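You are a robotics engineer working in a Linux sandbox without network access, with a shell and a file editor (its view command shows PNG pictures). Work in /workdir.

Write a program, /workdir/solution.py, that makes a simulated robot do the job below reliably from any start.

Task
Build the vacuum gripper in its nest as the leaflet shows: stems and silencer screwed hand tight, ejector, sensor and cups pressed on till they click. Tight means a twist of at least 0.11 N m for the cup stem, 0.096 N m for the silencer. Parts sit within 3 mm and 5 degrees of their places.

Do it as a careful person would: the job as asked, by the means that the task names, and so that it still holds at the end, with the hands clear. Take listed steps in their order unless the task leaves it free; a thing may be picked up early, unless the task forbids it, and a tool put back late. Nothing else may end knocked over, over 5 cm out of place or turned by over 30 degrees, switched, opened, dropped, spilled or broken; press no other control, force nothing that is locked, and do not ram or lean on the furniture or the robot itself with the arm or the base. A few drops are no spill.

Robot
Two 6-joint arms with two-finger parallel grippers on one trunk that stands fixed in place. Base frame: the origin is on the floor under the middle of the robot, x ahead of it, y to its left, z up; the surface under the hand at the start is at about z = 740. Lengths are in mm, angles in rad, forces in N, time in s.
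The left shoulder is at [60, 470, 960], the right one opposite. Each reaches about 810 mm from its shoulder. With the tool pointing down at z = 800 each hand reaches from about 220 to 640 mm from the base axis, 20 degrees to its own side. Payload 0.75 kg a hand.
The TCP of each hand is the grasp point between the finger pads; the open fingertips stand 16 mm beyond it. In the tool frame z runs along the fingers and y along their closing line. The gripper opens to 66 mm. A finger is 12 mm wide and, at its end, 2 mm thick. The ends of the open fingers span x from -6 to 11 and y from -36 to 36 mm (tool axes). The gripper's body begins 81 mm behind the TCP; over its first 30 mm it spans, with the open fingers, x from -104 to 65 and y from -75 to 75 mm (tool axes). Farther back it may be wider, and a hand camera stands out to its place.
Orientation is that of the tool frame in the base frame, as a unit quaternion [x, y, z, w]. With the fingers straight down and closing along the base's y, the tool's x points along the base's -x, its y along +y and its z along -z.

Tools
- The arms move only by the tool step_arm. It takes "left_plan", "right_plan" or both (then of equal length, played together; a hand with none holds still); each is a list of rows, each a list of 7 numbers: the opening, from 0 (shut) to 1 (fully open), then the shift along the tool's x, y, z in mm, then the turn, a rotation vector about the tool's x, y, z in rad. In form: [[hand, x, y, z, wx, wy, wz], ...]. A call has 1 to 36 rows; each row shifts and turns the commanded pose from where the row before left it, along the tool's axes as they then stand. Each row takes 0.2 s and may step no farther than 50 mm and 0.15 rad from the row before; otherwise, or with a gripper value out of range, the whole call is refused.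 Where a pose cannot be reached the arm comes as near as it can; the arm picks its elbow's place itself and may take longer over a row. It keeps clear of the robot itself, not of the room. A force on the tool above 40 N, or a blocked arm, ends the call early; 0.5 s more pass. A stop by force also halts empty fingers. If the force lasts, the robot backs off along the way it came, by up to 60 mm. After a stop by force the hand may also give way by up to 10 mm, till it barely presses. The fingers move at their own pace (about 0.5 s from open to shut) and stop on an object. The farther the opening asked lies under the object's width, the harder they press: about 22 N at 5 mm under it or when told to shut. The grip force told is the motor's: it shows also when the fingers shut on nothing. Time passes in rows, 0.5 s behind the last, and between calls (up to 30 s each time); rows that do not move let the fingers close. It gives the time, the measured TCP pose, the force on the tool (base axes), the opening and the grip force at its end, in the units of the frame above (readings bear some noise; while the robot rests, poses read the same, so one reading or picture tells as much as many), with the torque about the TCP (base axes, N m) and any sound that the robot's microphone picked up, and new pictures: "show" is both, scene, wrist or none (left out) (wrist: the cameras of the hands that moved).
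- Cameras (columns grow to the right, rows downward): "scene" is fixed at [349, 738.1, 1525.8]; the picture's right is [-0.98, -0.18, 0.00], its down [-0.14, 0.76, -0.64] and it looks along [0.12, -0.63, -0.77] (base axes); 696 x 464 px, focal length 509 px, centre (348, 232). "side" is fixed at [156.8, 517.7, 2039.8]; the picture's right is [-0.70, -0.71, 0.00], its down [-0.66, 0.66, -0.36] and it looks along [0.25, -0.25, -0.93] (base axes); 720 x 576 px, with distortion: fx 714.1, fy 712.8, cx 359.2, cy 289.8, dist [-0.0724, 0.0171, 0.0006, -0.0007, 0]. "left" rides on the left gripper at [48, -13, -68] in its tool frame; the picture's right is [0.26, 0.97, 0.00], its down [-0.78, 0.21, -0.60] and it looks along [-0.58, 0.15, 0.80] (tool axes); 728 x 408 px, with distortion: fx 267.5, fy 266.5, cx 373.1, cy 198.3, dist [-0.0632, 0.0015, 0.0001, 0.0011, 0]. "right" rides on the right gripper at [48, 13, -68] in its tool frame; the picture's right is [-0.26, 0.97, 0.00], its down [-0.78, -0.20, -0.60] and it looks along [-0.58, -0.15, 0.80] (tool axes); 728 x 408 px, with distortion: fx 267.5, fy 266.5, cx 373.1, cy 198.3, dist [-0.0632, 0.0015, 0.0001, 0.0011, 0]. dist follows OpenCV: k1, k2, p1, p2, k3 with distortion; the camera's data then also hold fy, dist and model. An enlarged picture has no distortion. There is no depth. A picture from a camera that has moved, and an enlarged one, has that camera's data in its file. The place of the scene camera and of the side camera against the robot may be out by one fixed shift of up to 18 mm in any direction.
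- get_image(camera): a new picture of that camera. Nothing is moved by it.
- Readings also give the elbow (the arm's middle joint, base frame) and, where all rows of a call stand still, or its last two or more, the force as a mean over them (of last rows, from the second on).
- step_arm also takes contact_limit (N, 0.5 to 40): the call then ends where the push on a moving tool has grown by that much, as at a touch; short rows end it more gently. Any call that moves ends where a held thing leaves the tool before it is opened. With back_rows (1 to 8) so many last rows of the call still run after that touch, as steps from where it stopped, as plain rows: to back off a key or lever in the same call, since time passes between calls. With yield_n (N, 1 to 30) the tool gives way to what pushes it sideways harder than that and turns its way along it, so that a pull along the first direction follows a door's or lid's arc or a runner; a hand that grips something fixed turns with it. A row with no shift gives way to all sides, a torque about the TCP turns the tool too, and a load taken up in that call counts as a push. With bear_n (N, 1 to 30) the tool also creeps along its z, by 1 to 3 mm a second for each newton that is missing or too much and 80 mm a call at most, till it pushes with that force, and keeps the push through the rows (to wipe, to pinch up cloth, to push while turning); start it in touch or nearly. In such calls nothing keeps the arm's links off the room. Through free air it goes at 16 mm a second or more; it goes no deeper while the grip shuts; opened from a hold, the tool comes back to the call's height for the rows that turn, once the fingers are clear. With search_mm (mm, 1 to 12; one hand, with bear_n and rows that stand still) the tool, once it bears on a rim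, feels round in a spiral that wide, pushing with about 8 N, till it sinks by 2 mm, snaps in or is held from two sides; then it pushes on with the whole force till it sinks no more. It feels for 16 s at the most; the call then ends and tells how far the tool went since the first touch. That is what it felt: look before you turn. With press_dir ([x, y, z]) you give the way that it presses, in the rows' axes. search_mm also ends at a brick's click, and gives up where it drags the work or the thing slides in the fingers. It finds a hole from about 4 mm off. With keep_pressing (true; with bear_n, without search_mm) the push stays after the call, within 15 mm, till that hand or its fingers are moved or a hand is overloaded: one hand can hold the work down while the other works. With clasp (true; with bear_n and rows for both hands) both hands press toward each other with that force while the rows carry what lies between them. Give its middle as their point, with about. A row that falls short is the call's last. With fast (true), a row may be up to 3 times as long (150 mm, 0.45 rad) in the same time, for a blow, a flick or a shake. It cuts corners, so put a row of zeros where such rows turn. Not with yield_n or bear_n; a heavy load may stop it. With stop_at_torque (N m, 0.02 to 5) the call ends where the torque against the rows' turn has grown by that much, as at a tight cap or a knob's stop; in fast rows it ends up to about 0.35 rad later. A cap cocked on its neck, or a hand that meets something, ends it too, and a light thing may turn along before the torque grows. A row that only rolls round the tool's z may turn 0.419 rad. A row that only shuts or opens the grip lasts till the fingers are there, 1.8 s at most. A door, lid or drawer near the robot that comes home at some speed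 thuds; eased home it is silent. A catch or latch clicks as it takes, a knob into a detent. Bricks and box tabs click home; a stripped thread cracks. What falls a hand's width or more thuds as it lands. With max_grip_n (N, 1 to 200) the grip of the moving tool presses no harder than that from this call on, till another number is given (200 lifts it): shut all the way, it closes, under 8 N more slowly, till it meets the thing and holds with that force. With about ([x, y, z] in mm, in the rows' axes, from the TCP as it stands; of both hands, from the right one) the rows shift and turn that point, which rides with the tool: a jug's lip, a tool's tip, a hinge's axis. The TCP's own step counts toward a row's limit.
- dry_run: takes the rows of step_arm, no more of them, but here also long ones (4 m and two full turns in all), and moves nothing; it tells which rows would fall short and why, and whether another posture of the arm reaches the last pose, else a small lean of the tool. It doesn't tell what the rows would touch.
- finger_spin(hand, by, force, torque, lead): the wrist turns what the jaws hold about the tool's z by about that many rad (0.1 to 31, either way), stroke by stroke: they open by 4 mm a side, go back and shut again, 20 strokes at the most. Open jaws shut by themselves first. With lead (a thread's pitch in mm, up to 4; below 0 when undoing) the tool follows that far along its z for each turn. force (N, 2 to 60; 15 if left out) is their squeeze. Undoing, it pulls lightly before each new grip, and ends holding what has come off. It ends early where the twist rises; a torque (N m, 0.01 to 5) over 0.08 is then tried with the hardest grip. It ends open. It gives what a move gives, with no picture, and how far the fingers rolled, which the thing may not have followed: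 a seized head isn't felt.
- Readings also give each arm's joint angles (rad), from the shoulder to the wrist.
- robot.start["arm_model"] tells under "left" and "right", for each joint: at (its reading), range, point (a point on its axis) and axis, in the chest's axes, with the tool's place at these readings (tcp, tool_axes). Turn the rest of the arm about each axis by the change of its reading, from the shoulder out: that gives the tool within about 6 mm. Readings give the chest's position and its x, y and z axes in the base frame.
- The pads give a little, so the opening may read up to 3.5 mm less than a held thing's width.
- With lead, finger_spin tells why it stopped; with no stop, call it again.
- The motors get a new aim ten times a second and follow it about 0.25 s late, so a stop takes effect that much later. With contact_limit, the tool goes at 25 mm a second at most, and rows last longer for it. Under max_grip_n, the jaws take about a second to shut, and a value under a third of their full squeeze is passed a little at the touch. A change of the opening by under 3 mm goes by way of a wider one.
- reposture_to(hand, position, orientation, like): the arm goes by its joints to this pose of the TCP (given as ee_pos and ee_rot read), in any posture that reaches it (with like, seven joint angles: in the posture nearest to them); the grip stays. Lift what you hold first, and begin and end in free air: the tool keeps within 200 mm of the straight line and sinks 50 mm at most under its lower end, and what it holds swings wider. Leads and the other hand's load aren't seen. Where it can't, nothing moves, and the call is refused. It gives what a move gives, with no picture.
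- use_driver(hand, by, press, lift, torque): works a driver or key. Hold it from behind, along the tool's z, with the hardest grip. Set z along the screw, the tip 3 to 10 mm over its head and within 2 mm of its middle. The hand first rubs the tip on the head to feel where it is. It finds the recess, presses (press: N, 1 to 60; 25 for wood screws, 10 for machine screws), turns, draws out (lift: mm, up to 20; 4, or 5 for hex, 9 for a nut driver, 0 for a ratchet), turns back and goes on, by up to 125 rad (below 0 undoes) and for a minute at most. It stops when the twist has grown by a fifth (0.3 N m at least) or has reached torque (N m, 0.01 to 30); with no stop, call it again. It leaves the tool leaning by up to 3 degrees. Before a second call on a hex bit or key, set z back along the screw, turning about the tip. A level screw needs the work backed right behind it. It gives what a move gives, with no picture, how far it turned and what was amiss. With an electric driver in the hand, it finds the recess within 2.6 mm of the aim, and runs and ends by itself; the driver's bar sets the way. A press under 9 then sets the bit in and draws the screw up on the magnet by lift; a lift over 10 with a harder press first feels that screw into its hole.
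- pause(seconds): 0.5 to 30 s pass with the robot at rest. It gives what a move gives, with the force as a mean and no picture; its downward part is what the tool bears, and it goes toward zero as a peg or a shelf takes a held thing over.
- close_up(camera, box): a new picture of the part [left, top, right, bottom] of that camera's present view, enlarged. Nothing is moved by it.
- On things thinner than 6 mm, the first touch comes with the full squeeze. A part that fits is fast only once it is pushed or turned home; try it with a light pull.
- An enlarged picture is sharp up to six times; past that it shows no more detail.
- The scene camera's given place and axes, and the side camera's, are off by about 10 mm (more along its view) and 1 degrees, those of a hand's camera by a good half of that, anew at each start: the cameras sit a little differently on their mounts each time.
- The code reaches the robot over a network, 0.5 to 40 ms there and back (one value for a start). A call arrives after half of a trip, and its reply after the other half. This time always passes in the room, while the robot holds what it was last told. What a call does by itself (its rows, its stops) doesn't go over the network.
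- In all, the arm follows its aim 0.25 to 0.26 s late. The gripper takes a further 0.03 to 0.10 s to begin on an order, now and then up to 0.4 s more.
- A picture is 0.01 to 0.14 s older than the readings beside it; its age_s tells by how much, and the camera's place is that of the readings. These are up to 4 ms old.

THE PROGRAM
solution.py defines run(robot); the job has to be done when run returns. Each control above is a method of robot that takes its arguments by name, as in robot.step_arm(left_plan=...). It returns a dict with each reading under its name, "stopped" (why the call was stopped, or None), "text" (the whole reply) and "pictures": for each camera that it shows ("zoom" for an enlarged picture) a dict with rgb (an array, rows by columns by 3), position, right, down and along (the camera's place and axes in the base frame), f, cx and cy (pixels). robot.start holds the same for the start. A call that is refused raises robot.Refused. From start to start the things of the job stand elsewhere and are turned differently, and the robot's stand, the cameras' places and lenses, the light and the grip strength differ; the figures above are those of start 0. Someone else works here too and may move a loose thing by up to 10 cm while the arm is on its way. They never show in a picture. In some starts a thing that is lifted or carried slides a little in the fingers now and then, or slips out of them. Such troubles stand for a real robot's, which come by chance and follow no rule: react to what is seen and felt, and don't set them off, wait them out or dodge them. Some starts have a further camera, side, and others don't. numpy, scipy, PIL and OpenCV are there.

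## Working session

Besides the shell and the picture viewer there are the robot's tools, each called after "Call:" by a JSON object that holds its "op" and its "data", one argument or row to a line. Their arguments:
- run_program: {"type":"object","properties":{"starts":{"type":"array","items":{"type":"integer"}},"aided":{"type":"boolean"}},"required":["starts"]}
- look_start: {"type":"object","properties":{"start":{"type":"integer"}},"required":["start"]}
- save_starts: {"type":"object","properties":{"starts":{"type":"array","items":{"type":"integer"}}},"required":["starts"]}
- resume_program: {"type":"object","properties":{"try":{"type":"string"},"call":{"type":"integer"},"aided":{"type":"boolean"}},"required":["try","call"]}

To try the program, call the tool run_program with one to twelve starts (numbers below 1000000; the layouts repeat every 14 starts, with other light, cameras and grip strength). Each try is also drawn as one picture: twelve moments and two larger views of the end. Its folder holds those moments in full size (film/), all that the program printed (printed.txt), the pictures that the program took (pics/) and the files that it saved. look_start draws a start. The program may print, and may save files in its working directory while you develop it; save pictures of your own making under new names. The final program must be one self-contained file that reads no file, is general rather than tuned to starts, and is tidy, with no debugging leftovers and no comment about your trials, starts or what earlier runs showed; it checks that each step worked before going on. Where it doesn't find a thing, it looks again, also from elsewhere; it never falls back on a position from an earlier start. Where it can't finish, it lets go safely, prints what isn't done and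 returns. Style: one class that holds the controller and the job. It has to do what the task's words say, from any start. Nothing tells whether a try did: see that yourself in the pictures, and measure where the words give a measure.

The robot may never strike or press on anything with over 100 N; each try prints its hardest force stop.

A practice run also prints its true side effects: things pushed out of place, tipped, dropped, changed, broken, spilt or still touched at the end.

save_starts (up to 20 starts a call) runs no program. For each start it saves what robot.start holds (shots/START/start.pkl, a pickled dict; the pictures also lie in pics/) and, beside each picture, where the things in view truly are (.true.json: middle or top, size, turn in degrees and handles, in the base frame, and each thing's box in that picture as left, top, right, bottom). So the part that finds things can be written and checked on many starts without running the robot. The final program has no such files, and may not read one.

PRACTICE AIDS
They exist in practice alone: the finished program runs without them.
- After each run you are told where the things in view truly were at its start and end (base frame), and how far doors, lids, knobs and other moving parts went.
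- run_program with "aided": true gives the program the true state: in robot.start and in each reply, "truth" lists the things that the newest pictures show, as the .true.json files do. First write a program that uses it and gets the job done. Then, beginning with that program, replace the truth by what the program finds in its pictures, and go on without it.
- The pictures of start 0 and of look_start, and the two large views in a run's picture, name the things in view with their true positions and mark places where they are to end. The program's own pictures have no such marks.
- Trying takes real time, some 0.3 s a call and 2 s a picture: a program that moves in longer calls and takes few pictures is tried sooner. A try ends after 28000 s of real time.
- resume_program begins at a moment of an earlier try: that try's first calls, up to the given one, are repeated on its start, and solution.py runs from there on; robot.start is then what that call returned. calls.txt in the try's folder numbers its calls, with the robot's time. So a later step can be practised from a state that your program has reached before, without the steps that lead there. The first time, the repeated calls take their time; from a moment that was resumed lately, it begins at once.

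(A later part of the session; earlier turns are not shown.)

Call:
{"op": "run_program", "data": {
  "starts": [26,27,14]
}}

```text
start 26: the program ran to its end; ended at 1285 s after 951 calls; force stops 0; side effects: none; picture: runs/044_start26/film.png
truly, at the start (base frame, mm): silencer middle [529.0, 343.0, 770.0], turned -90.0 degrees; ejector cartridge middle [530.0, 397.0, 764.0], turned -90.0 degrees; vacuum sensor middle [529.0, 289.0, 766.0], turned -90.0 degrees; cup stem middle [376.0, 478.0, 771.0], turned -104.0 degrees; cup stem middle [365.0, 432.0, 771.0], turned -104.0 degrees; cup stem middle [353.0, 385.0, 771.0], turned -104.0 degrees; cup stem middle [342.0, 338.0, 771.0], turned -104.0 degrees; suction cup middle [529.0, -31.0, 773.0], turned -82.0 degrees; suction cup middle [539.0, -96.0, 773.0], turned -82.0 degrees; suction cup middle [548.0, -162.0, 773.0], turned -82.0 degrees; suction cup middle [558.0, -227.0, 773.0], turned -82.0 degrees; stem holder middle [359.0, 408.0, 749.0], turned -104.0 degrees; fittings holder middle [529.0, 343.0, 749.0], turned -90.0 degrees; gripper frame middle [524.0, 150.0, 771.0], turned -90.0 degrees; cup holder middle [543.0, -129.0, 752.0], turned -82.0 degrees
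truly, at the end (base frame, mm): silencer middle [524.0, 150.0, 806.0], turned -83.0 degrees; ejector cartridge middle [525.0, 193.0, 799.0], turned -141.0 degrees; vacuum sensor middle [523.0, 107.0, 802.0], turned -95.0 degrees; cup stem middle [476.0, 229.0, 807.0], turned 50.0 degrees; cup stem middle [574.0, 227.0, 807.0], turned -70.0 degrees; cup stem middle [474.0, 73.0, 807.0], turned -86.0 degrees; cup stem middle [572.0, 71.0, 807.0], turned -137.0 degrees; suction cup middle [572.0, 71.0, 833.0], turned -34.0 degrees; suction cup middle [474.0, 73.0, 833.0], turned -68.0 degrees; suction cup middle [574.0, 227.0, 833.0], turned -33.0 degrees; suction cup middle [476.0, 229.0, 833.0], turned -24.0 degrees; stem holder middle [360.0, 408.0, 749.0], turned -104.0 degrees; fittings holder middle [530.0, 343.0, 749.0], turned -91.0 degrees
Trouble: the left arm stopped: the stem has left the fingers
The vacuum gripper is built.

start 27: the program ran to its end; ended at 1136 s after 873 calls; force stops 0; side effects: none; picture: runs/044_start27/film.png
truly, at the start (base frame, mm): silencer middle [584.0, 427.0, 770.0], turned -97.0 degrees; ejector cartridge middle [591.0, 480.0, 764.0], turned -97.0 degrees; vacuum sensor middle [577.0, 373.0, 766.0], turned -97.0 degrees; cup stem middle [455.0, 460.0, 771.0], turned -83.0 degrees; cup stem middle [461.0, 413.0, 771.0], turned -83.0 degrees; cup stem middle [467.0, 365.0, 771.0], turned -83.0 degrees; cup stem middle [473.0, 317.0, 771.0], turned -83.0 degrees; suction cup middle [496.0, -68.0, 773.0], turned -64.0 degrees; suction cup middle [525.0, -128.0, 773.0], turned -64.0 degrees; suction cup middle [554.0, -187.0, 773.0], turned -64.0 degrees; suction cup middle [583.0, -246.0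, 773.0], turned -64.0 degrees; stem holder middle [464.0, 389.0, 749.0], turned -83.0 degrees; gripper frame middle [524.0, 150.0, 771.0], turned -90.0 degrees; fittings holder middle [584.0, 427.0, 749.0], turned -97.0 degrees; cup holder middle [539.0, -157.0, 752.0], turned -64.0 degrees
truly, at the end (base frame, mm): silencer middle [524.0, 150.0, 806.0], turned -108.0 degrees; ejector cartridge middle [525.0, 193.0, 799.0], turned -138.0 degrees; vacuum sensor middle [523.0, 107.0, 802.0], turned -124.0 degrees; cup stem middle [474.0, 73.0, 807.0], turned -126.0 degrees; cup stem middle [572.0, 71.0, 807.0], turned -34.0 degrees; cup stem middle [574.0, 227.0, 807.0], turned -69.0 degrees; cup stem middle [476.0, 229.0, 807.0], turned -95.0 degrees; suction cup middle [572.0, 71.0, 833.0], turned -49.0 degrees; suction cup middle [474.0, 73.0, 833.0], turned -26.0 degrees; suction cup middle [574.0, 227.0, 833.0], turned -22.0 degrees; suction cup middle [476.0, 229.0, 833.0], turned -9.0 degrees; stem holder middle [464.0, 390.0, 749.0], turned -83.0 degrees; fittings holder middle [583.0, 427.0, 749.0], turned -96.0 degrees
The vacuum gripper is built.

start 14: the program ran to its end; ended at 1071 s after 820 calls; force stops 0; side effects: none; picture: runs/044_start14/film.png
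truly, at the start (base frame, mm): silencer middle [539.0, 382.0, 770.0], turned -95.0 degrees; ejector cartridge middle [544.0, 436.0, 764.0], turned -95.0 degrees; vacuum sensor middle [535.0, 329.0, 766.0], turned -95.0 degrees; cup stem middle [414.0, 479.0, 771.0], turned -101.0 degrees; cup stem middle [404.0, 432.0, 771.0], turned -101.0 degrees; cup stem middle [395.0, 385.0, 771.0], turned -101.0 degrees; cup stem middle [385.0, 337.0, 771.0], turned -101.0 degrees; suction cup middle [479.0, -10.0, 773.0], turned -76.0 degrees; suction cup middle [495.0, -74.0, 773.0], turned -76.0 degrees; suction cup middle [510.0, -138.0, 773.0], turned -76.0 degrees; suction cup middle [526.0, -202.0, 773.0], turned -76.0 degrees; cup holder middle [502.0, -106.0, 752.0], turned -76.0 degrees; gripper frame middle [524.0, 150.0, 771.0], turned -90.0 degrees; stem holder middle [399.0, 408.0, 749.0], turned -101.0 degrees; fittings holder middle [539.0, 382.0, 749.0], turned -95.0 degrees
truly, at the end (base frame, mm): silencer middle [524.0, 150.0, 806.0], turned -76.0 degrees; ejector cartridge middle [525.0, 193.0, 800.0], turned -136.0 degrees; vacuum sensor middle [523.0, 107.0, 802.0], turned -118.0 degrees; cup stem middle [477.0, 229.0, 807.0], turned -139.0 degrees; cup stem middle [574.0, 227.0, 807.0], turned -72.0 degrees; cup stem middle [474.0, 73.0, 807.0], turned -83.0 degrees; cup stem middle [572.0, 71.0, 807.0], turned -141.0 degrees; suction cup middle [572.0, 71.0, 833.0], turned -46.0 degrees; suction cup middle [474.0, 73.0, 833.0], turned -70.0 degrees; suction cup middle [574.0, 227.0, 833.0], turned -42.0 degrees; suction cup middle [477.0, 229.0, 833.0], turned -20.0 degrees; stem holder middle [399.0, 408.0, 749.0], turned -102.0 degrees;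 fittings holder middle [539.0, 383.0, 749.0], turned -95.0 degrees
The vacuum gripper is built.
```

View /workdir/runs/044_start26/film.png

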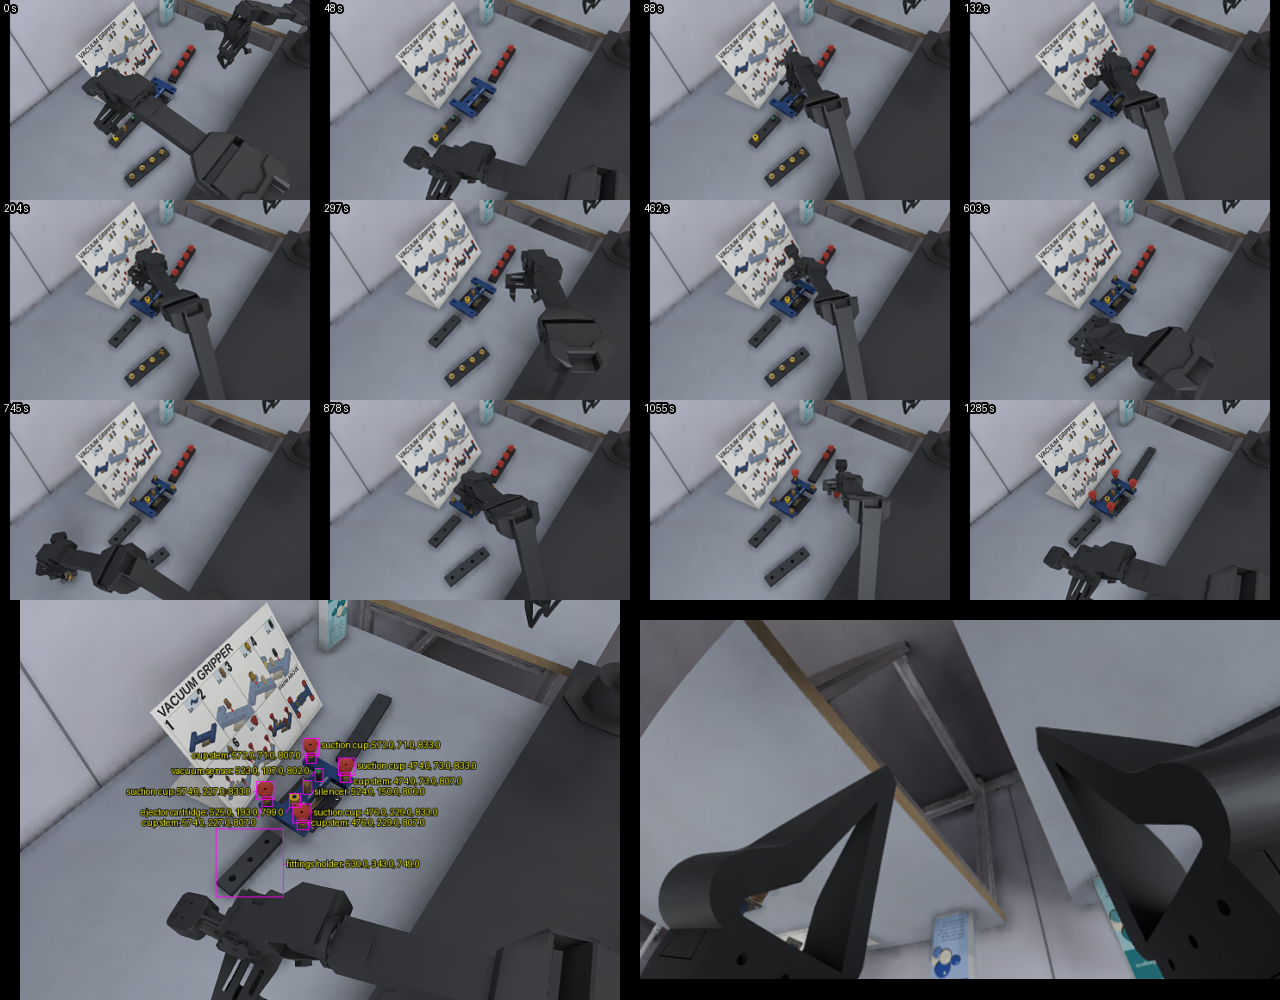

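View /workdir/runs/044_start27/film.png

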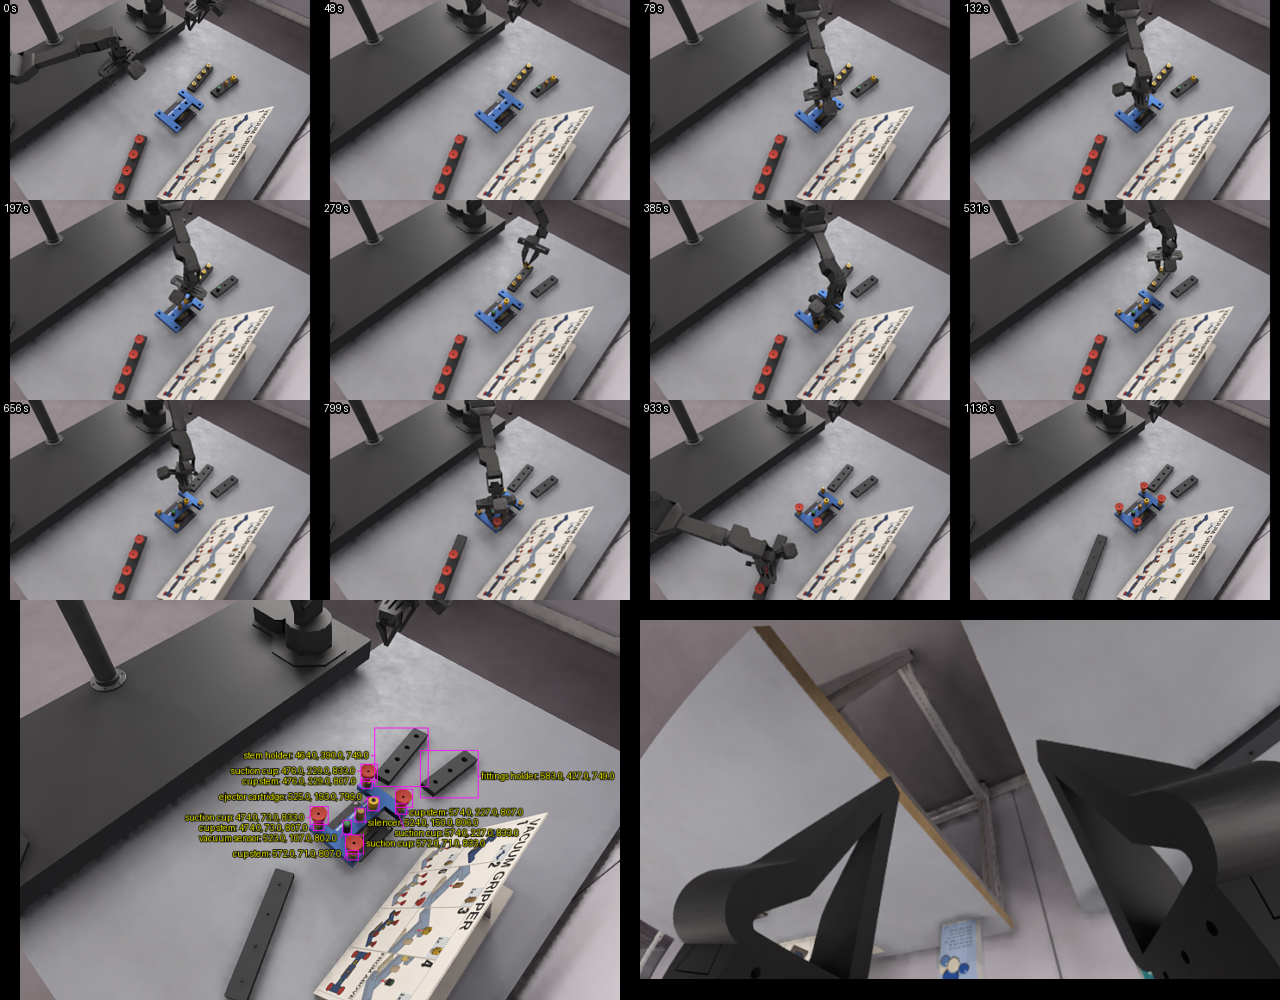

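View /workdir/runs/044_start14/film.png

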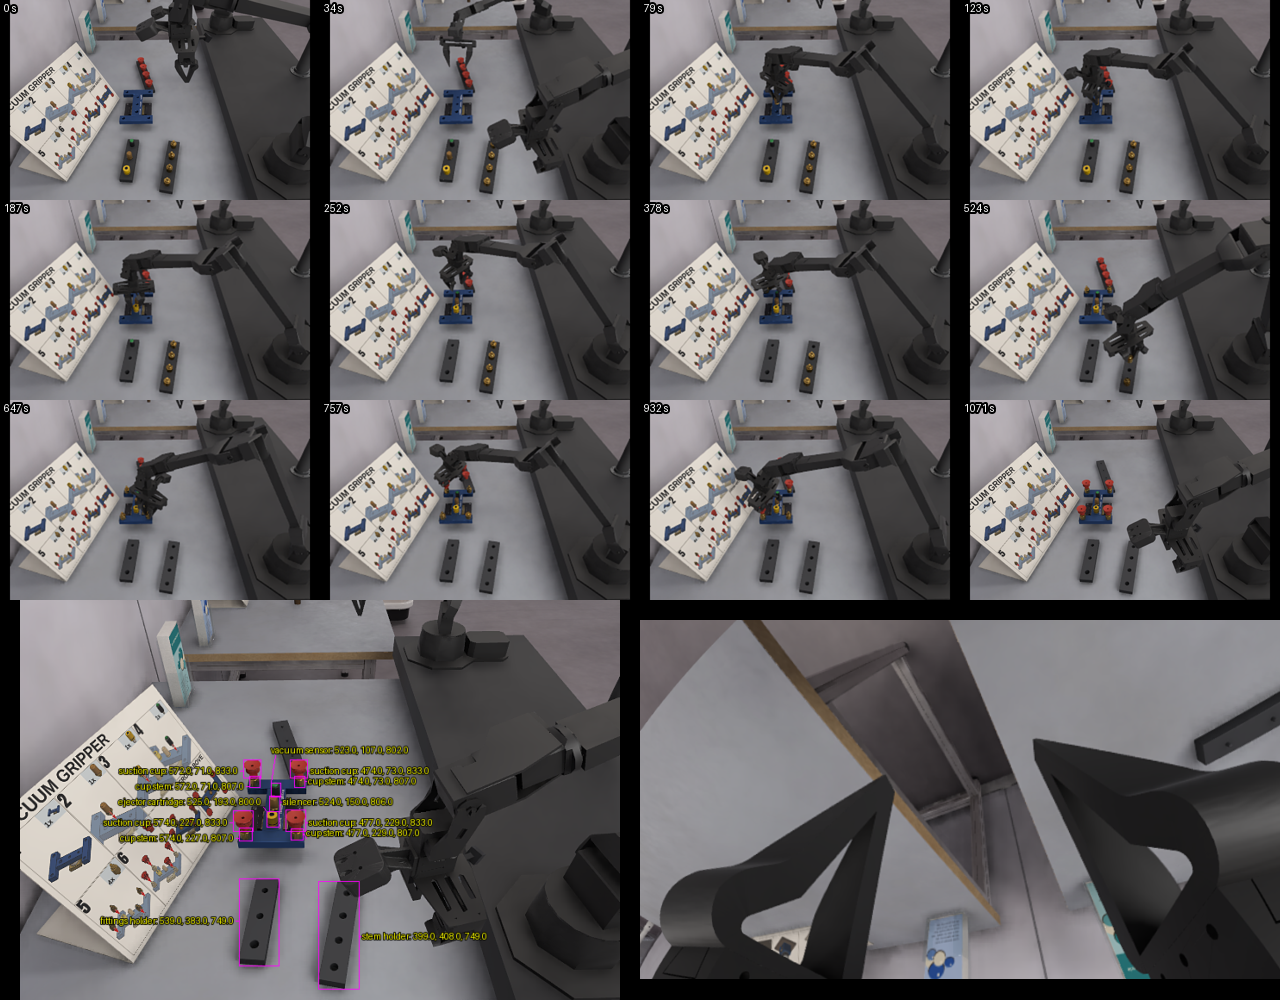

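Call:
{"op": "run_program", "data": {
  "starts": [15,16,19,35,38,32,36,39]
}}

```text
start 15: the program ran to its end; ended at 1113 s after 869 calls; force stops 0; side effects: none; picture: runs/045_start15/film.png
truly, at the start (base frame, mm): silencer middle [630.0, 419.0, 770.0], turned -104.0 degrees; ejector cartridge middle [643.0, 472.0, 764.0], turned -104.0 degrees; vacuum sensor middle [617.0, 367.0, 766.0], turned -104.0 degrees; cup stem middle [455.0, 468.0, 771.0], turned -82.0 degrees; cup stem middle [462.0, 421.0, 771.0], turned -82.0 degrees; cup stem middle [468.0, 373.0, 771.0], turned -82.0 degrees; cup stem middle [475.0, 326.0, 771.0], turned -82.0 degrees; suction cup middle [596.0, -34.0, 773.0], turned -107.0 degrees; suction cup middle [576.0, -97.0, 773.0], turned -107.0 degrees; suction cup middle [557.0, -160.0, 773.0], turned -107.0 degrees; suction cup middle [537.0, -223.0, 773.0], turned -107.0 degrees; gripper frame middle [524.0, 150.0, 771.0], turned -90.0 degrees; stem holder middle [465.0, 397.0, 749.0], turned -82.0 degrees; cup holder middle [566.0, -128.0, 752.0], turned -107.0 degrees
truly, at the end (base frame, mm): silencer middle [524.0, 150.0, 806.0], turned -138.0 degrees; ejector cartridge middle [525.0, 193.0, 800.0], turned 102.0 degrees; vacuum sensor middle [523.0, 107.0, 802.0], turned -133.0 degrees; cup stem middle [574.0, 227.0, 807.0], turned -104.0 degrees; cup stem middle [474.0, 73.0, 807.0], turned -83.0 degrees; cup stem middle [572.0, 71.0, 807.0], turned -15.0 degrees; cup stem middle [476.0, 229.0, 807.0], turned -107.0 degrees; suction cup middle [572.0, 71.0, 833.0], turned -104.0 degrees; suction cup middle [474.0, 73.0, 833.0], turned -77.0 degrees; suction cup middle [574.0, 227.0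, 833.0], turned -48.0 degrees; suction cup middle [476.0, 229.0, 833.0], turned -41.0 degrees; stem holder middle [463.0, 399.0, 749.0], turned -81.0 degrees; fittings holder middle [630.0, 420.0, 749.0], turned -104.0 degrees
The vacuum gripper is built.

start 16: the program ran to its end; ended at 1103 s after 848 calls; force stops 0; side effects: none; picture: runs/045_start16/film.png
truly, at the start (base frame, mm): silencer middle [584.0, 341.0, 770.0], turned -113.0 degrees; ejector cartridge middle [605.0, 390.0, 764.0], turned -113.0 degrees; vacuum sensor middle [563.0, 291.0, 766.0], turned -113.0 degrees; cup stem middle [434.0, 440.0, 771.0], turned -108.0 degrees; cup stem middle [419.0, 395.0, 771.0], turned -108.0 degrees; cup stem middle [404.0, 349.0, 771.0], turned -108.0 degrees; cup stem middle [388.0, 303.0, 771.0], turned -108.0 degrees; suction cup middle [555.0, -51.0, 773.0], turned -74.0 degrees; suction cup middle [573.0, -115.0, 773.0], turned -74.0 degrees; suction cup middle [591.0, -178.0, 773.0], turned -74.0 degrees; suction cup middle [609.0, -242.0, 773.0], turned -74.0 degrees; stem holder middle [411.0, 372.0, 749.0], turned -108.0 degrees; gripper frame middle [524.0, 150.0, 771.0], turned -90.0 degrees; cup holder middle [582.0, -147.0, 752.0], turned -74.0 degrees; fittings holder middle [584.0, 341.0, 749.0], turned -113.0 degrees
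truly, at the end (base frame, mm): silencer middle [524.0, 150.0, 806.0], turned 153.0 degrees; ejector cartridge middle [524.0, 193.0, 800.0], turned -150.0 degrees; vacuum sensor middle [524.0, 107.0, 802.0], turned -103.0 degrees; cup stem middle [574.0, 227.0, 807.0], turned -156.0 degrees; cup stem middle [474.0, 72.0, 807.0], turned 174.0 degrees; cup stem middle [572.0, 71.0, 807.0], turned -36.0 degrees; cup stem middle [476.0, 228.0, 807.0], turned -111.0 degrees; suction cup middle [572.0, 71.0, 833.0], turned -66.0 degrees; suction cup middle [474.0, 72.0, 833.0], turned -24.0 degrees; suction cup middle [574.0, 227.0, 833.0], turned -49.0 degrees; suction cup middle [476.0, 228.0, 833.0], turned -66.0 degrees; stem holder middle [412.0, 372.0, 749.0], turned -109.0 degrees; fittings holder middle [584.0, 341.0, 749.0], turned -113.0 degrees
The vacuum gripper is built.

start 19: the program ran to its end; ended at 1100 s after 838 calls; force stops 0; side effects: none; picture: runs/045_start19/film.png
truly, at the start (base frame, mm): silencer middle [563.0, 366.0, 770.0], turned -88.0 degrees; ejector cartridge middle [561.0, 420.0, 764.0], turned -88.0 degrees; vacuum sensor middle [565.0, 312.0, 766.0], turned -88.0 degrees; cup stem middle [380.0, 479.0, 771.0], turned -56.0 degrees; cup stem middle [407.0, 439.0, 771.0], turned -56.0 degrees; cup stem middle [434.0, 400.0, 771.0], turned -56.0 degrees; cup stem middle [461.0, 360.0, 771.0], turned -56.0 degrees; suction cup middle [563.0, 0.0, 773.0], turned -83.0 degrees; suction cup middle [571.0, -66.0, 773.0], turned -83.0 degrees; suction cup middle [580.0, -131.0, 773.0], turned -83.0 degrees; suction cup middle [588.0, -197.0, 773.0], turned -83.0 degrees; gripper frame middle [524.0,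 150.0, 771.0], turned -90.0 degrees; cup holder middle [576.0, -98.0, 752.0], turned -83.0 degrees; stem holder middle [421.0, 420.0, 749.0], turned -56.0 degrees; fittings holder middle [563.0, 366.0, 749.0], turned -88.0 degrees
truly, at the end (base frame, mm): silencer middle [524.0, 150.0, 806.0], turned -84.0 degrees; ejector cartridge middle [524.0, 193.0, 800.0], turned -129.0 degrees; vacuum sensor middle [524.0, 106.0, 802.0], turned -109.0 degrees; cup stem middle [476.0, 228.0, 807.0], turned -87.0 degrees; cup stem middle [574.0, 227.0, 807.0], turned -70.0 degrees; cup stem middle [475.0, 72.0, 807.0], turned -90.0 degrees; cup stem middle [573.0, 71.0, 807.0], turned -24.0 degrees; suction cup middle [475.0, 72.0, 833.0], turned -79.0 degrees; suction cup middle [573.0, 71.0, 833.0], turned -15.0 degrees; suction cup middle [574.0, 227.0, 833.0], turned -28.0 degrees; suction cup middle [476.0, 228.0, 833.0], turned -30.0 degrees; stem holder middle [421.0, 420.0, 749.0], turned -56.0 degrees; fittings holder middle [563.0, 366.0, 749.0], turned -88.0 degrees
Trouble: the stem is not seen in the fingers
The vacuum gripper is built.

start 35: the program ran to its end; ended at 1365 s after 944 calls; force stops 0; side effects: none; picture: runs/045_start35/film.png
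truly, at the start (base frame, mm): silencer middle [557.0, 320.0, 770.0], turned -115.0 degrees; ejector cartridge middle [579.0, 369.0, 764.0], turned -115.0 degrees; vacuum sensor middle [534.0, 271.0, 766.0], turned -115.0 degrees; cup stem middle [358.0, 303.0, 771.0], turned -57.0 degrees; cup stem middle [385.0, 263.0, 771.0], turned -57.0 degrees; cup stem middle [411.0, 223.0, 771.0], turned -57.0 degrees; cup stem middle [438.0, 183.0, 771.0], turned -57.0 degrees; suction cup middle [416.0, -57.0, 773.0], turned -74.0 degrees; suction cup middle [435.0, -120.0, 773.0], turned -74.0 degrees; suction cup middle [454.0, -184.0, 773.0], turned -74.0 degrees; suction cup middle [472.0, -247.0, 773.0], turned -74.0 degrees; stem holder middle [398.0, 243.0, 749.0], turned -57.0 degrees; fittings holder middle [557.0, 320.0, 749.0], turned -115.0 degrees; gripper frame middle [574.0, 100.0, 771.0], turned -90.0 degrees; cup holder middle [444.0, -152.0, 752.0], turned -74.0 degrees; leaflet middle [816.0, 128.0, 873.0], turned -89.0 degrees
truly, at the end (base frame, mm): silencer middle [574.0, 100.0, 806.0], turned -124.0 degrees; ejector cartridge middle [575.0, 143.0, 800.0], turned -157.0 degrees; vacuum sensor middle [573.0, 57.0, 802.0], turned -67.0 degrees; cup stem middle [622.0, 21.0, 807.0], turned -90.0 degrees; cup stem middle [524.0, 23.0, 807.0], turned -30.0 degrees; cup stem middle [624.0, 177.0, 807.0], turned -12.0 degrees; cup stem middle [526.0, 179.0, 807.0], turned -60.0 degrees; suction cup middle [622.0, 21.0, 833.0], turned -43.0 degrees; suction cup middle [524.0, 23.0, 833.0], turned -25.0 degrees; suction cup middle [624.0, 177.0, 833.0], turned -34.0 degrees; suction cup middle [526.0, 179.0, 833.0], turned -20.0 degrees; stem holder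 middle [397.0, 244.0, 749.0], turned -57.0 degrees; fittings holder middle [556.0, 320.0, 749.0], turned -115.0 degrees; cup holder middle [444.0, -152.0, 752.0], turned -73.0 degrees
Trouble: the silencer is no longer there
Trouble: the cup is no longer there
The vacuum gripper is built.

start 38: the program ran to its end; ended at 1241 s after 852 calls; force stops 0; side effects: none; picture: runs/045_start38/film.png
truly, at the start (base frame, mm): silencer middle [613.0, 367.0, 770.0], turned -55.0 degrees; ejector cartridge middle [582.0, 411.0, 764.0], turned -55.0 degrees; vacuum sensor middle [644.0, 323.0, 766.0], turned -55.0 degrees; cup stem middle [383.0, 394.0, 771.0], turned -78.0 degrees; cup stem middle [393.0, 347.0, 771.0], turned -78.0 degrees; cup stem middle [403.0, 300.0, 771.0], turned -78.0 degrees; cup stem middle [412.0, 253.0, 771.0], turned -78.0 degrees; suction cup middle [407.0, 97.0, 773.0], turned -89.0 degrees; suction cup middle [409.0, 31.0, 773.0], turned -89.0 degrees; suction cup middle [410.0, -35.0, 773.0], turned -89.0 degrees; suction cup middle [411.0, -101.0, 773.0], turned -89.0 degrees; cup holder middle [409.0, -2.0, 752.0], turned -89.0 degrees; stem holder middle [398.0, 323.0, 749.0], turned -78.0 degrees; gripper frame middle [574.0, 150.0, 771.0], turned -90.0 degrees; fittings holder middle [613.0, 367.0, 749.0], turned -55.0 degrees
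truly, at the end (base frame, mm): silencer middle [574.0, 150.0, 806.0], turned -65.0 degrees; ejector cartridge middle [574.0, 193.0, 800.0], turned -109.0 degrees; vacuum sensor middle [574.0, 107.0, 802.0], turned -100.0 degrees; cup stem middle [525.0, 72.0, 807.0], turned -65.0 degrees; cup stem middle [525.0, 228.0, 807.0], turned 9.0 degrees; cup stem middle [623.0, 228.0, 807.0], turned -37.0 degrees; cup stem middle [623.0, 72.0, 807.0], turned -41.0 degrees; suction cup middle [525.0, 228.0, 833.0], turned -69.0 degrees; suction cup middle [525.0, 72.0, 833.0], turned -73.0 degrees; suction cup middle [623.0, 72.0, 833.0], turned -49.0 degrees; suction cup middle [623.0, 228.0, 833.0], turned -110.0 degrees; stem holder middle [398.0, 323.0, 749.0], turned -77.0 degrees; fittings holder middle [613.0, 368.0, 749.0], turned -56.0 degrees
Trouble: the left arm stopped: the stem has left the fingers
Trouble: the fingers missed the cup
The vacuum gripper is built.

start 32: the program ran to its end; ended at 1128 s after 764 calls; force stops 0; side effects: none; picture: runs/045_start32/film.png
truly, at the start (base frame, mm): silencer middle [624.0, 415.0, 770.0], turned -90.0 degrees; ejector cartridge middle [624.0, 469.0, 764.0], turned -90.0 degrees; vacuum sensor middle [624.0, 361.0, 766.0], turned -90.0 degrees; cup stem middle [443.0, 463.0, 771.0], turned -59.0 degrees; cup stem middle [468.0, 422.0, 771.0], turned -59.0 degrees; cup stem middle [492.0, 381.0, 771.0], turned -59.0 degrees; cup stem middle [517.0, 340.0, 771.0], turned -59.0 degrees; suction cup middle [373.0, 39.0, 773.0], turned -70.0 degrees; suction cup middle [396.0, -23.0, 773.0], turned -70.0 degrees; suction cup middle [418.0, -86.0, 773.0], turned -70.0 degrees; suction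 cup middle [441.0, -148.0, 773.0], turned -70.0 degrees; cup holder middle [407.0, -54.0, 752.0], turned -70.0 degrees; stem holder middle [480.0, 401.0, 749.0], turned -59.0 degrees; gripper frame middle [574.0, 150.0, 771.0], turned -90.0 degrees; fittings holder middle [624.0, 415.0, 749.0], turned -90.0 degrees
truly, at the end (base frame, mm): silencer middle [574.0, 149.0, 806.0], turned -131.0 degrees; ejector cartridge middle [574.0, 192.0, 800.0], turned -163.0 degrees; vacuum sensor middle [574.0, 106.0, 802.0], turned -134.0 degrees; cup stem middle [525.0, 228.0, 807.0], turned -75.0 degrees; cup stem middle [525.0, 72.0, 807.0], turned -84.0 degrees; cup stem middle [623.0, 227.0, 807.0], turned -63.0 degrees; cup stem middle [623.0, 71.0, 807.0], turned -32.0 degrees; suction cup middle [525.0, 72.0, 833.0], turned -60.0 degrees; suction cup middle [623.0, 227.0, 833.0], turned -39.0 degrees; suction cup middle [623.0, 71.0, 833.0], turned -59.0 degrees; suction cup middle [525.0, 228.0, 833.0], turned -12.0 degrees; stem holder middle [479.0, 403.0, 749.0], turned -59.0 degrees; fittings holder middle [624.0, 414.0, 749.0], turned -90.0 degrees
The vacuum gripper is built.

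start 36: the program ran to its end; ended at 1436 s after 861 calls; force stops 0; side effects: none; picture: runs/045_start36/film.png
truly, at the start (base frame, mm): silencer middle [596.0, 383.0, 770.0], turned -89.0 degrees; ejector cartridge middle [594.0, 437.0, 764.0], turned -89.0 degrees; vacuum sensor middle [597.0, 329.0, 766.0], turned -89.0 degrees; cup stem middle [496.0, 443.0, 771.0], turned -103.0 degrees; cup stem middle [485.0, 397.0, 771.0], turned -103.0 degrees; cup stem middle [474.0, 350.0, 771.0], turned -103.0 degrees; cup stem middle [463.0, 303.0, 771.0], turned -103.0 degrees; suction cup middle [506.0, -37.0, 773.0], turned -103.0 degrees; suction cup middle [491.0, -101.0, 773.0], turned -103.0 degrees; suction cup middle [476.0, -166.0, 773.0], turned -103.0 degrees; suction cup middle [462.0, -230.0, 773.0], turned -103.0 degrees; cup holder middle [484.0, -134.0, 752.0], turned -103.0 degrees; gripper frame middle [574.0, 150.0, 771.0], turned -90.0 degrees; stem holder middle [479.0, 373.0, 749.0], turned -103.0 degrees
truly, at the end (base frame, mm): silencer middle [574.0, 150.0, 806.0], turned -136.0 degrees; ejector cartridge middle [575.0, 192.0, 800.0], turned -139.0 degrees; vacuum sensor middle [574.0, 106.0, 802.0], turned -141.0 degrees; cup stem middle [624.0, 227.0, 807.0], turned -98.0 degrees; cup stem middle [622.0, 71.0, 807.0], turned -29.0 degrees; cup stem middle [508.0, 342.0, 758.0], turned -115.0 degrees; cup stem middle [524.0, 72.0, 807.0], turned -141.0 degrees; suction cup middle [506.0, -37.0, 773.0], turned -103.0 degrees; suction cup middle [491.0, -101.0, 773.0], turned -103.0 degrees; suction cup middle [476.0, -166.0, 773.0], turned -103.0 degrees; suction cup middle [462.0, -230.0, 773.0],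 turned -103.0 degrees; stem holder middle [480.0, 374.0, 749.0], turned -103.0 degrees; fittings holder middle [596.0, 383.0, 749.0], turned -89.0 degrees
Trouble: the left arm stopped: the stem has left the fingers
Trouble: the stem is no longer there
Trouble: the stem is no longer there
Trouble: the stem is no longer there
Trouble: the stem is no longer there
Trouble: the stem is no longer there
Trouble: the stem is no longer there
Trouble: the stem is no longer there
Trouble: the stem is no longer there
Not done: stem, cup, cup, cup, cup

start 39: the program ran to its end; ended at 1116 s after 879 calls; force stops 0; side effects: none; picture: runs/045_start39/film.png
truly, at the start (base frame, mm): silencer middle [617.0, 443.0, 770.0], turned -109.0 degrees; ejector cartridge middle [635.0, 494.0, 764.0], turned -109.0 degrees; vacuum sensor middle [600.0, 392.0, 766.0], turned -109.0 degrees; cup stem middle [457.0, 489.0, 771.0], turned -78.0 degrees; cup stem middle [467.0, 442.0, 771.0], turned -78.0 degrees; cup stem middle [477.0, 395.0, 771.0], turned -78.0 degrees; cup stem middle [487.0, 348.0, 771.0], turned -78.0 degrees; suction cup middle [363.0, 5.0, 773.0], turned -72.0 degrees; suction cup middle [384.0, -58.0, 773.0], turned -72.0 degrees; suction cup middle [405.0, -120.0, 773.0], turned -72.0 degrees; suction cup middle [426.0, -183.0, 773.0], turned -72.0 degrees; cup holder middle [394.0, -89.0, 752.0], turned -72.0 degrees; stem holder middle [472.0, 419.0, 749.0], turned -78.0 degrees; gripper frame middle [524.0, 200.0, 771.0], turned -90.0 degrees; fittings holder middle [617.0, 443.0, 749.0], turned -109.0 degrees
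truly, at the end (base frame, mm): silencer middle [524.0, 200.0, 806.0], turned 178.0 degrees; ejector cartridge middle [525.0, 243.0, 800.0], turned 128.0 degrees; vacuum sensor middle [524.0, 157.0, 802.0], turned -135.0 degrees; cup stem middle [476.0, 278.0, 807.0], turned -103.0 degrees; cup stem middle [572.0, 121.0, 807.0], turned -53.0 degrees; cup stem middle [574.0, 277.0, 807.0], turned -90.0 degrees; cup stem middle [474.0, 122.0, 807.0], turned -54.0 degrees; suction cup middle [572.0, 121.0, 833.0], turned -51.0 degrees; suction cup middle [574.0, 277.0, 833.0], turned -35.0 degrees; suction cup middle [474.0, 122.0, 833.0], turned -39.0 degrees; suction cup middle [476.0, 278.0, 833.0], turned -20.0 degrees; stem holder middle [472.0, 419.0, 749.0], turned -78.0 degrees; fittings holder middle [618.0, 443.0, 749.0], turned -109.0 degrees; gripper frame middle [524.0, 200.0, 771.0], turned -91.0 degrees
Trouble: the cup is no longer there
The vacuum gripper is built.
```

View /workdir/runs/045_start36/film.png

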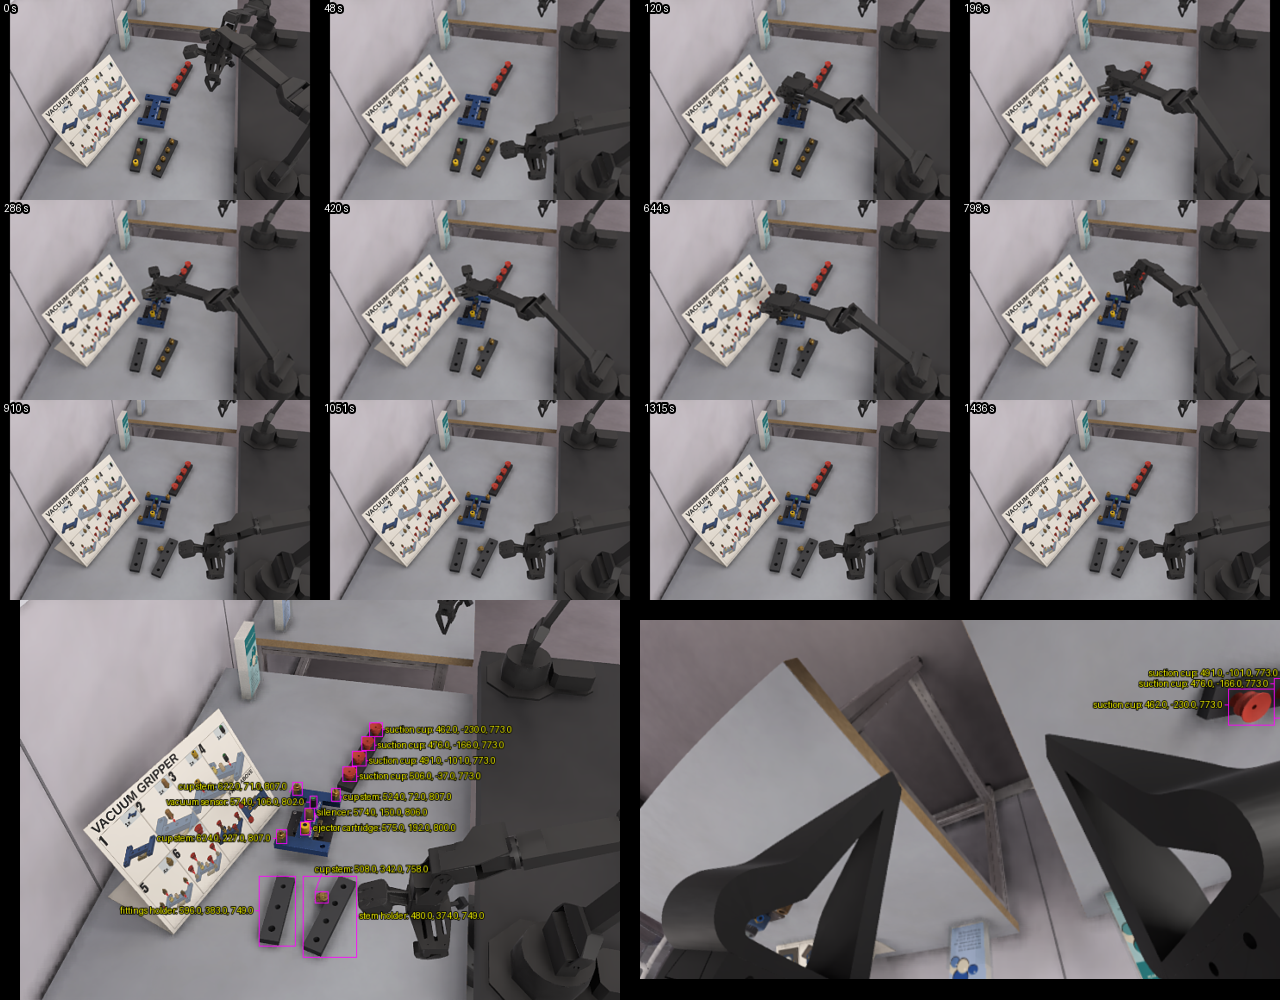

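```bash
cd /workdir; cat > /tmp/sheet.py <<'E'
import cv2,numpy as np,glob,sys
run,a,b=sys.argv[1],int(sys.argv[2]),int(sys.argv[3]); w=int(sys.argv[4]) if len(sys.argv)>4 else 240
num=lambda f:int(f.split('/')[-1].split('_')[0])
F=sorted([f for f in glob.glob(f'/workdir/runs/{run}/pics/*.png') if a<=num(f)<=b],key=num)
ims=[]
for f in F:
    im=cv2.imread(f); k=min(w/im.shape[1],w*.62/im.shape[0]); im=cv2.resize(im,None,fx=k,fy=k,interpolation=cv2.INTER_AREA)
    i=np.zeros((int(w*.62)+2,w+2,3),np.uint8); i[:im.shape[0],:im.shape[1]]=im; cv2.putText(i,f.split('/')[-1][:-4],(2,12),0,.4,(0,255,255),1); ims.append(i)
n=1450//w
while len(ims)%n: ims.append(ims[0]*0)
cv2.imwrite('/tmp/m.png',np.vstack([np.hstack(ims[k:k+n]) for k in range(0,len(ims),n)])); print(len(F))
E
python3 /tmp/sheet.py 045_start36 640 999 200
```

```text
116
```

View /tmp/m.png

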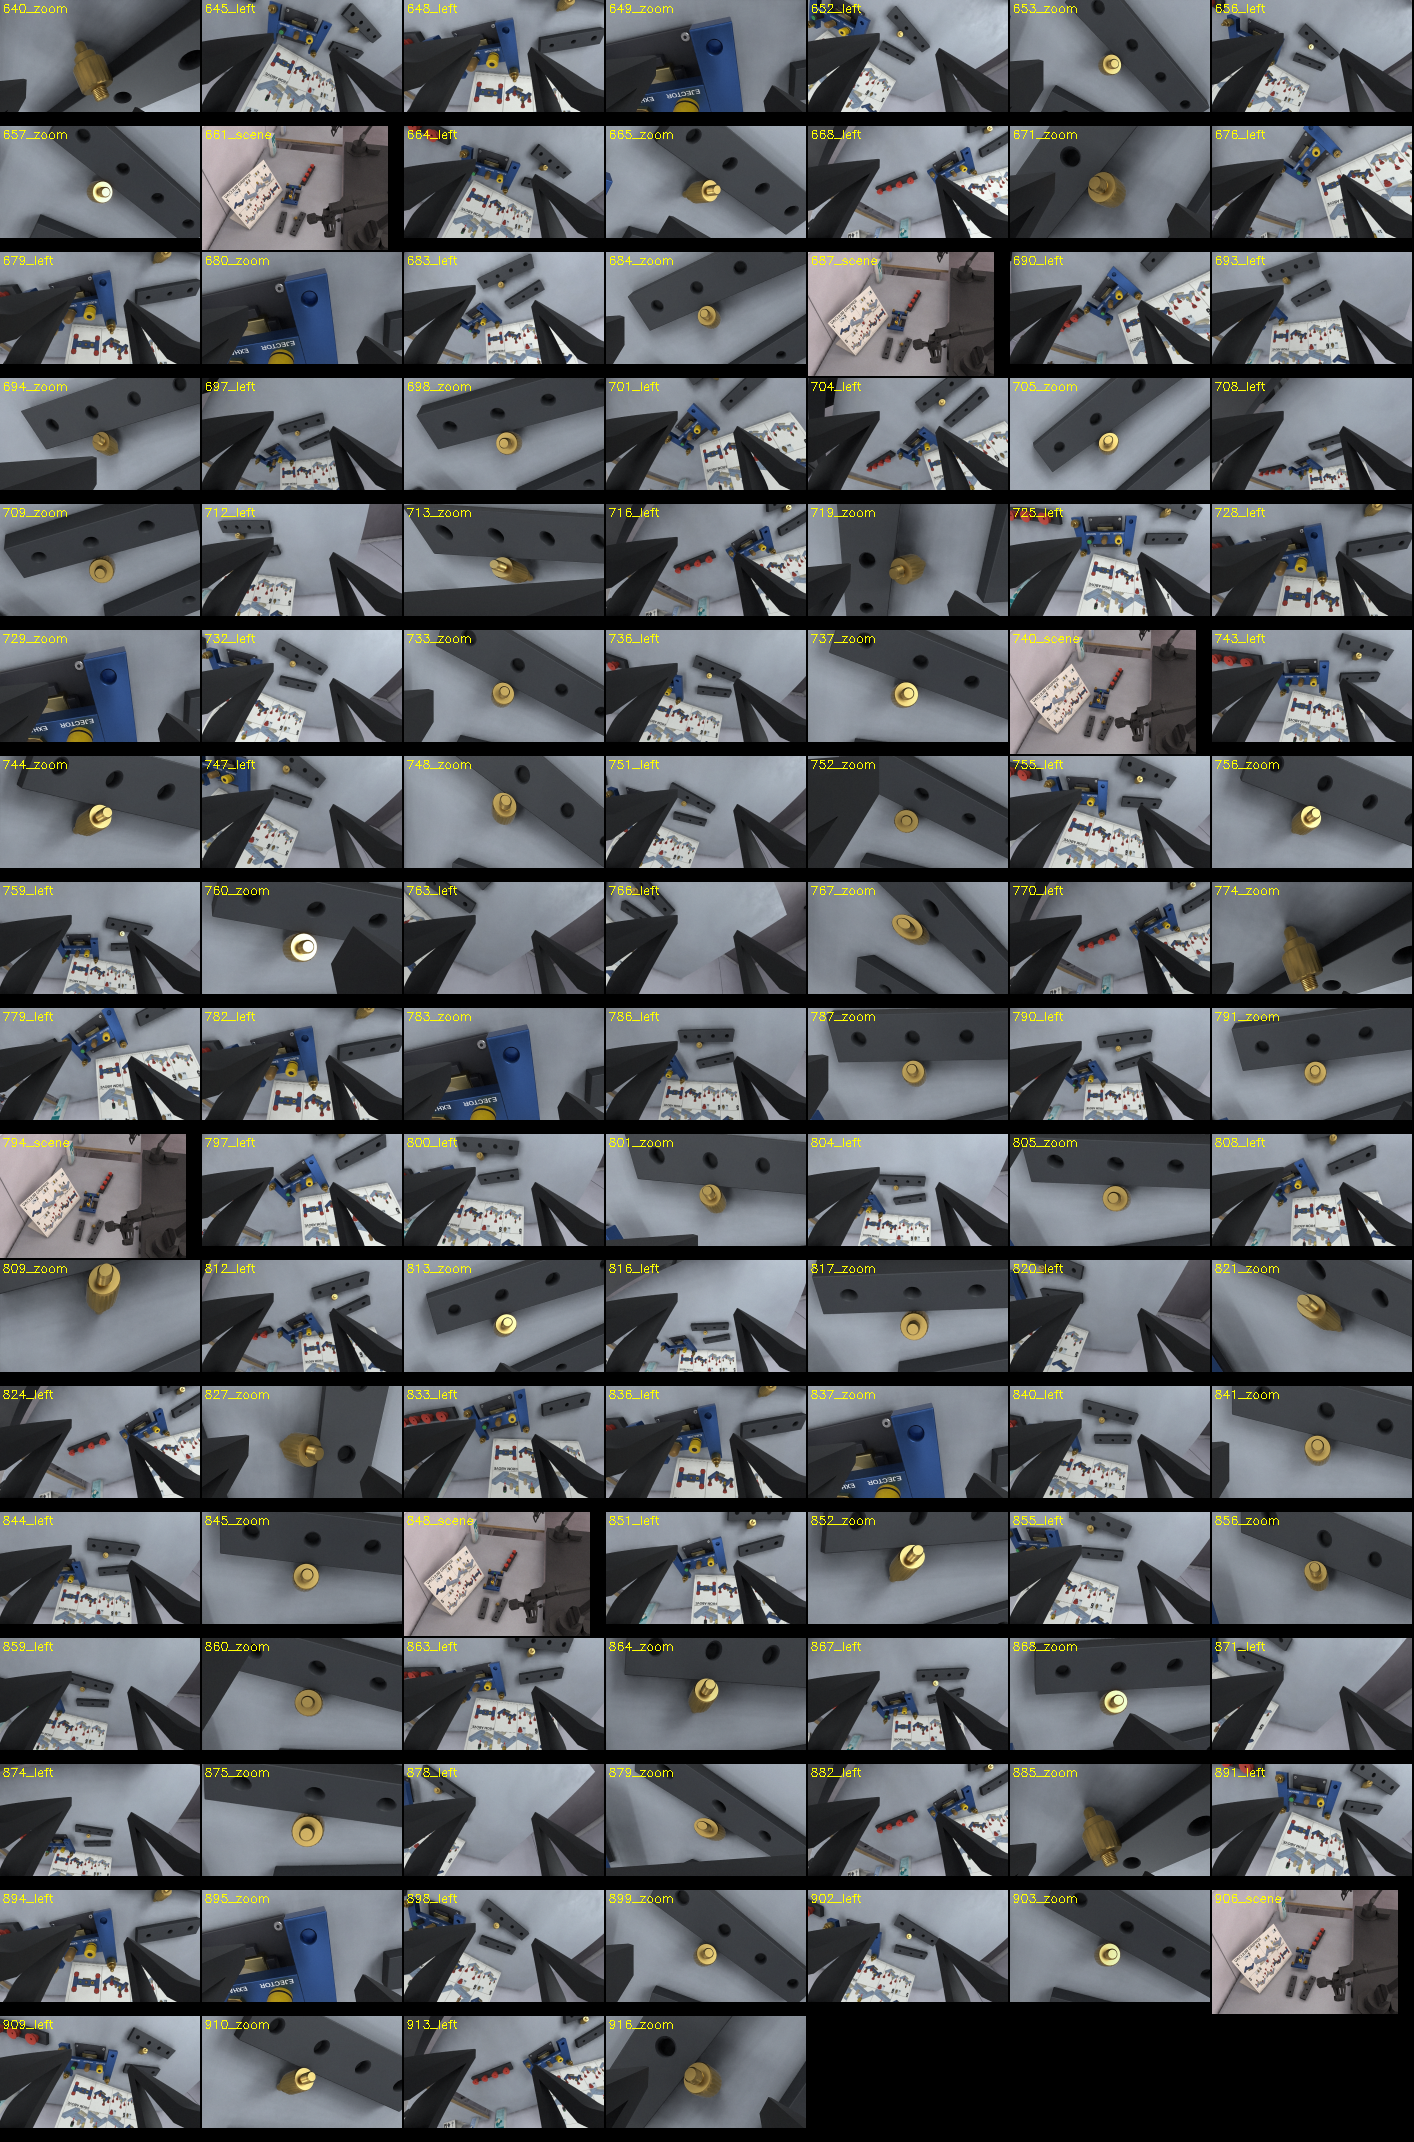

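```bash
cd /workdir; python3 /tmp/sheet.py 045_start35 38 125 240; cp /tmp/m.png /tmp/m35.png; python3 /tmp/sheet.py 045_start19 195 600 160; cp /tmp/m.png /tmp/m19.png; cat runs/045_start36/pics/665_zoom.json
```

```text
22
69
{"position": [425.5, 167.7, 1030.0], "right": [-0.3587, 0.9334, -0.0098], "down": [0.7693, 0.3016, 0.5632], "along": [0.5287, 0.1945, -0.8263], "f": 1029.0, "cx": -174.8, "cy": 417.8, "age_s": 0.04}
```

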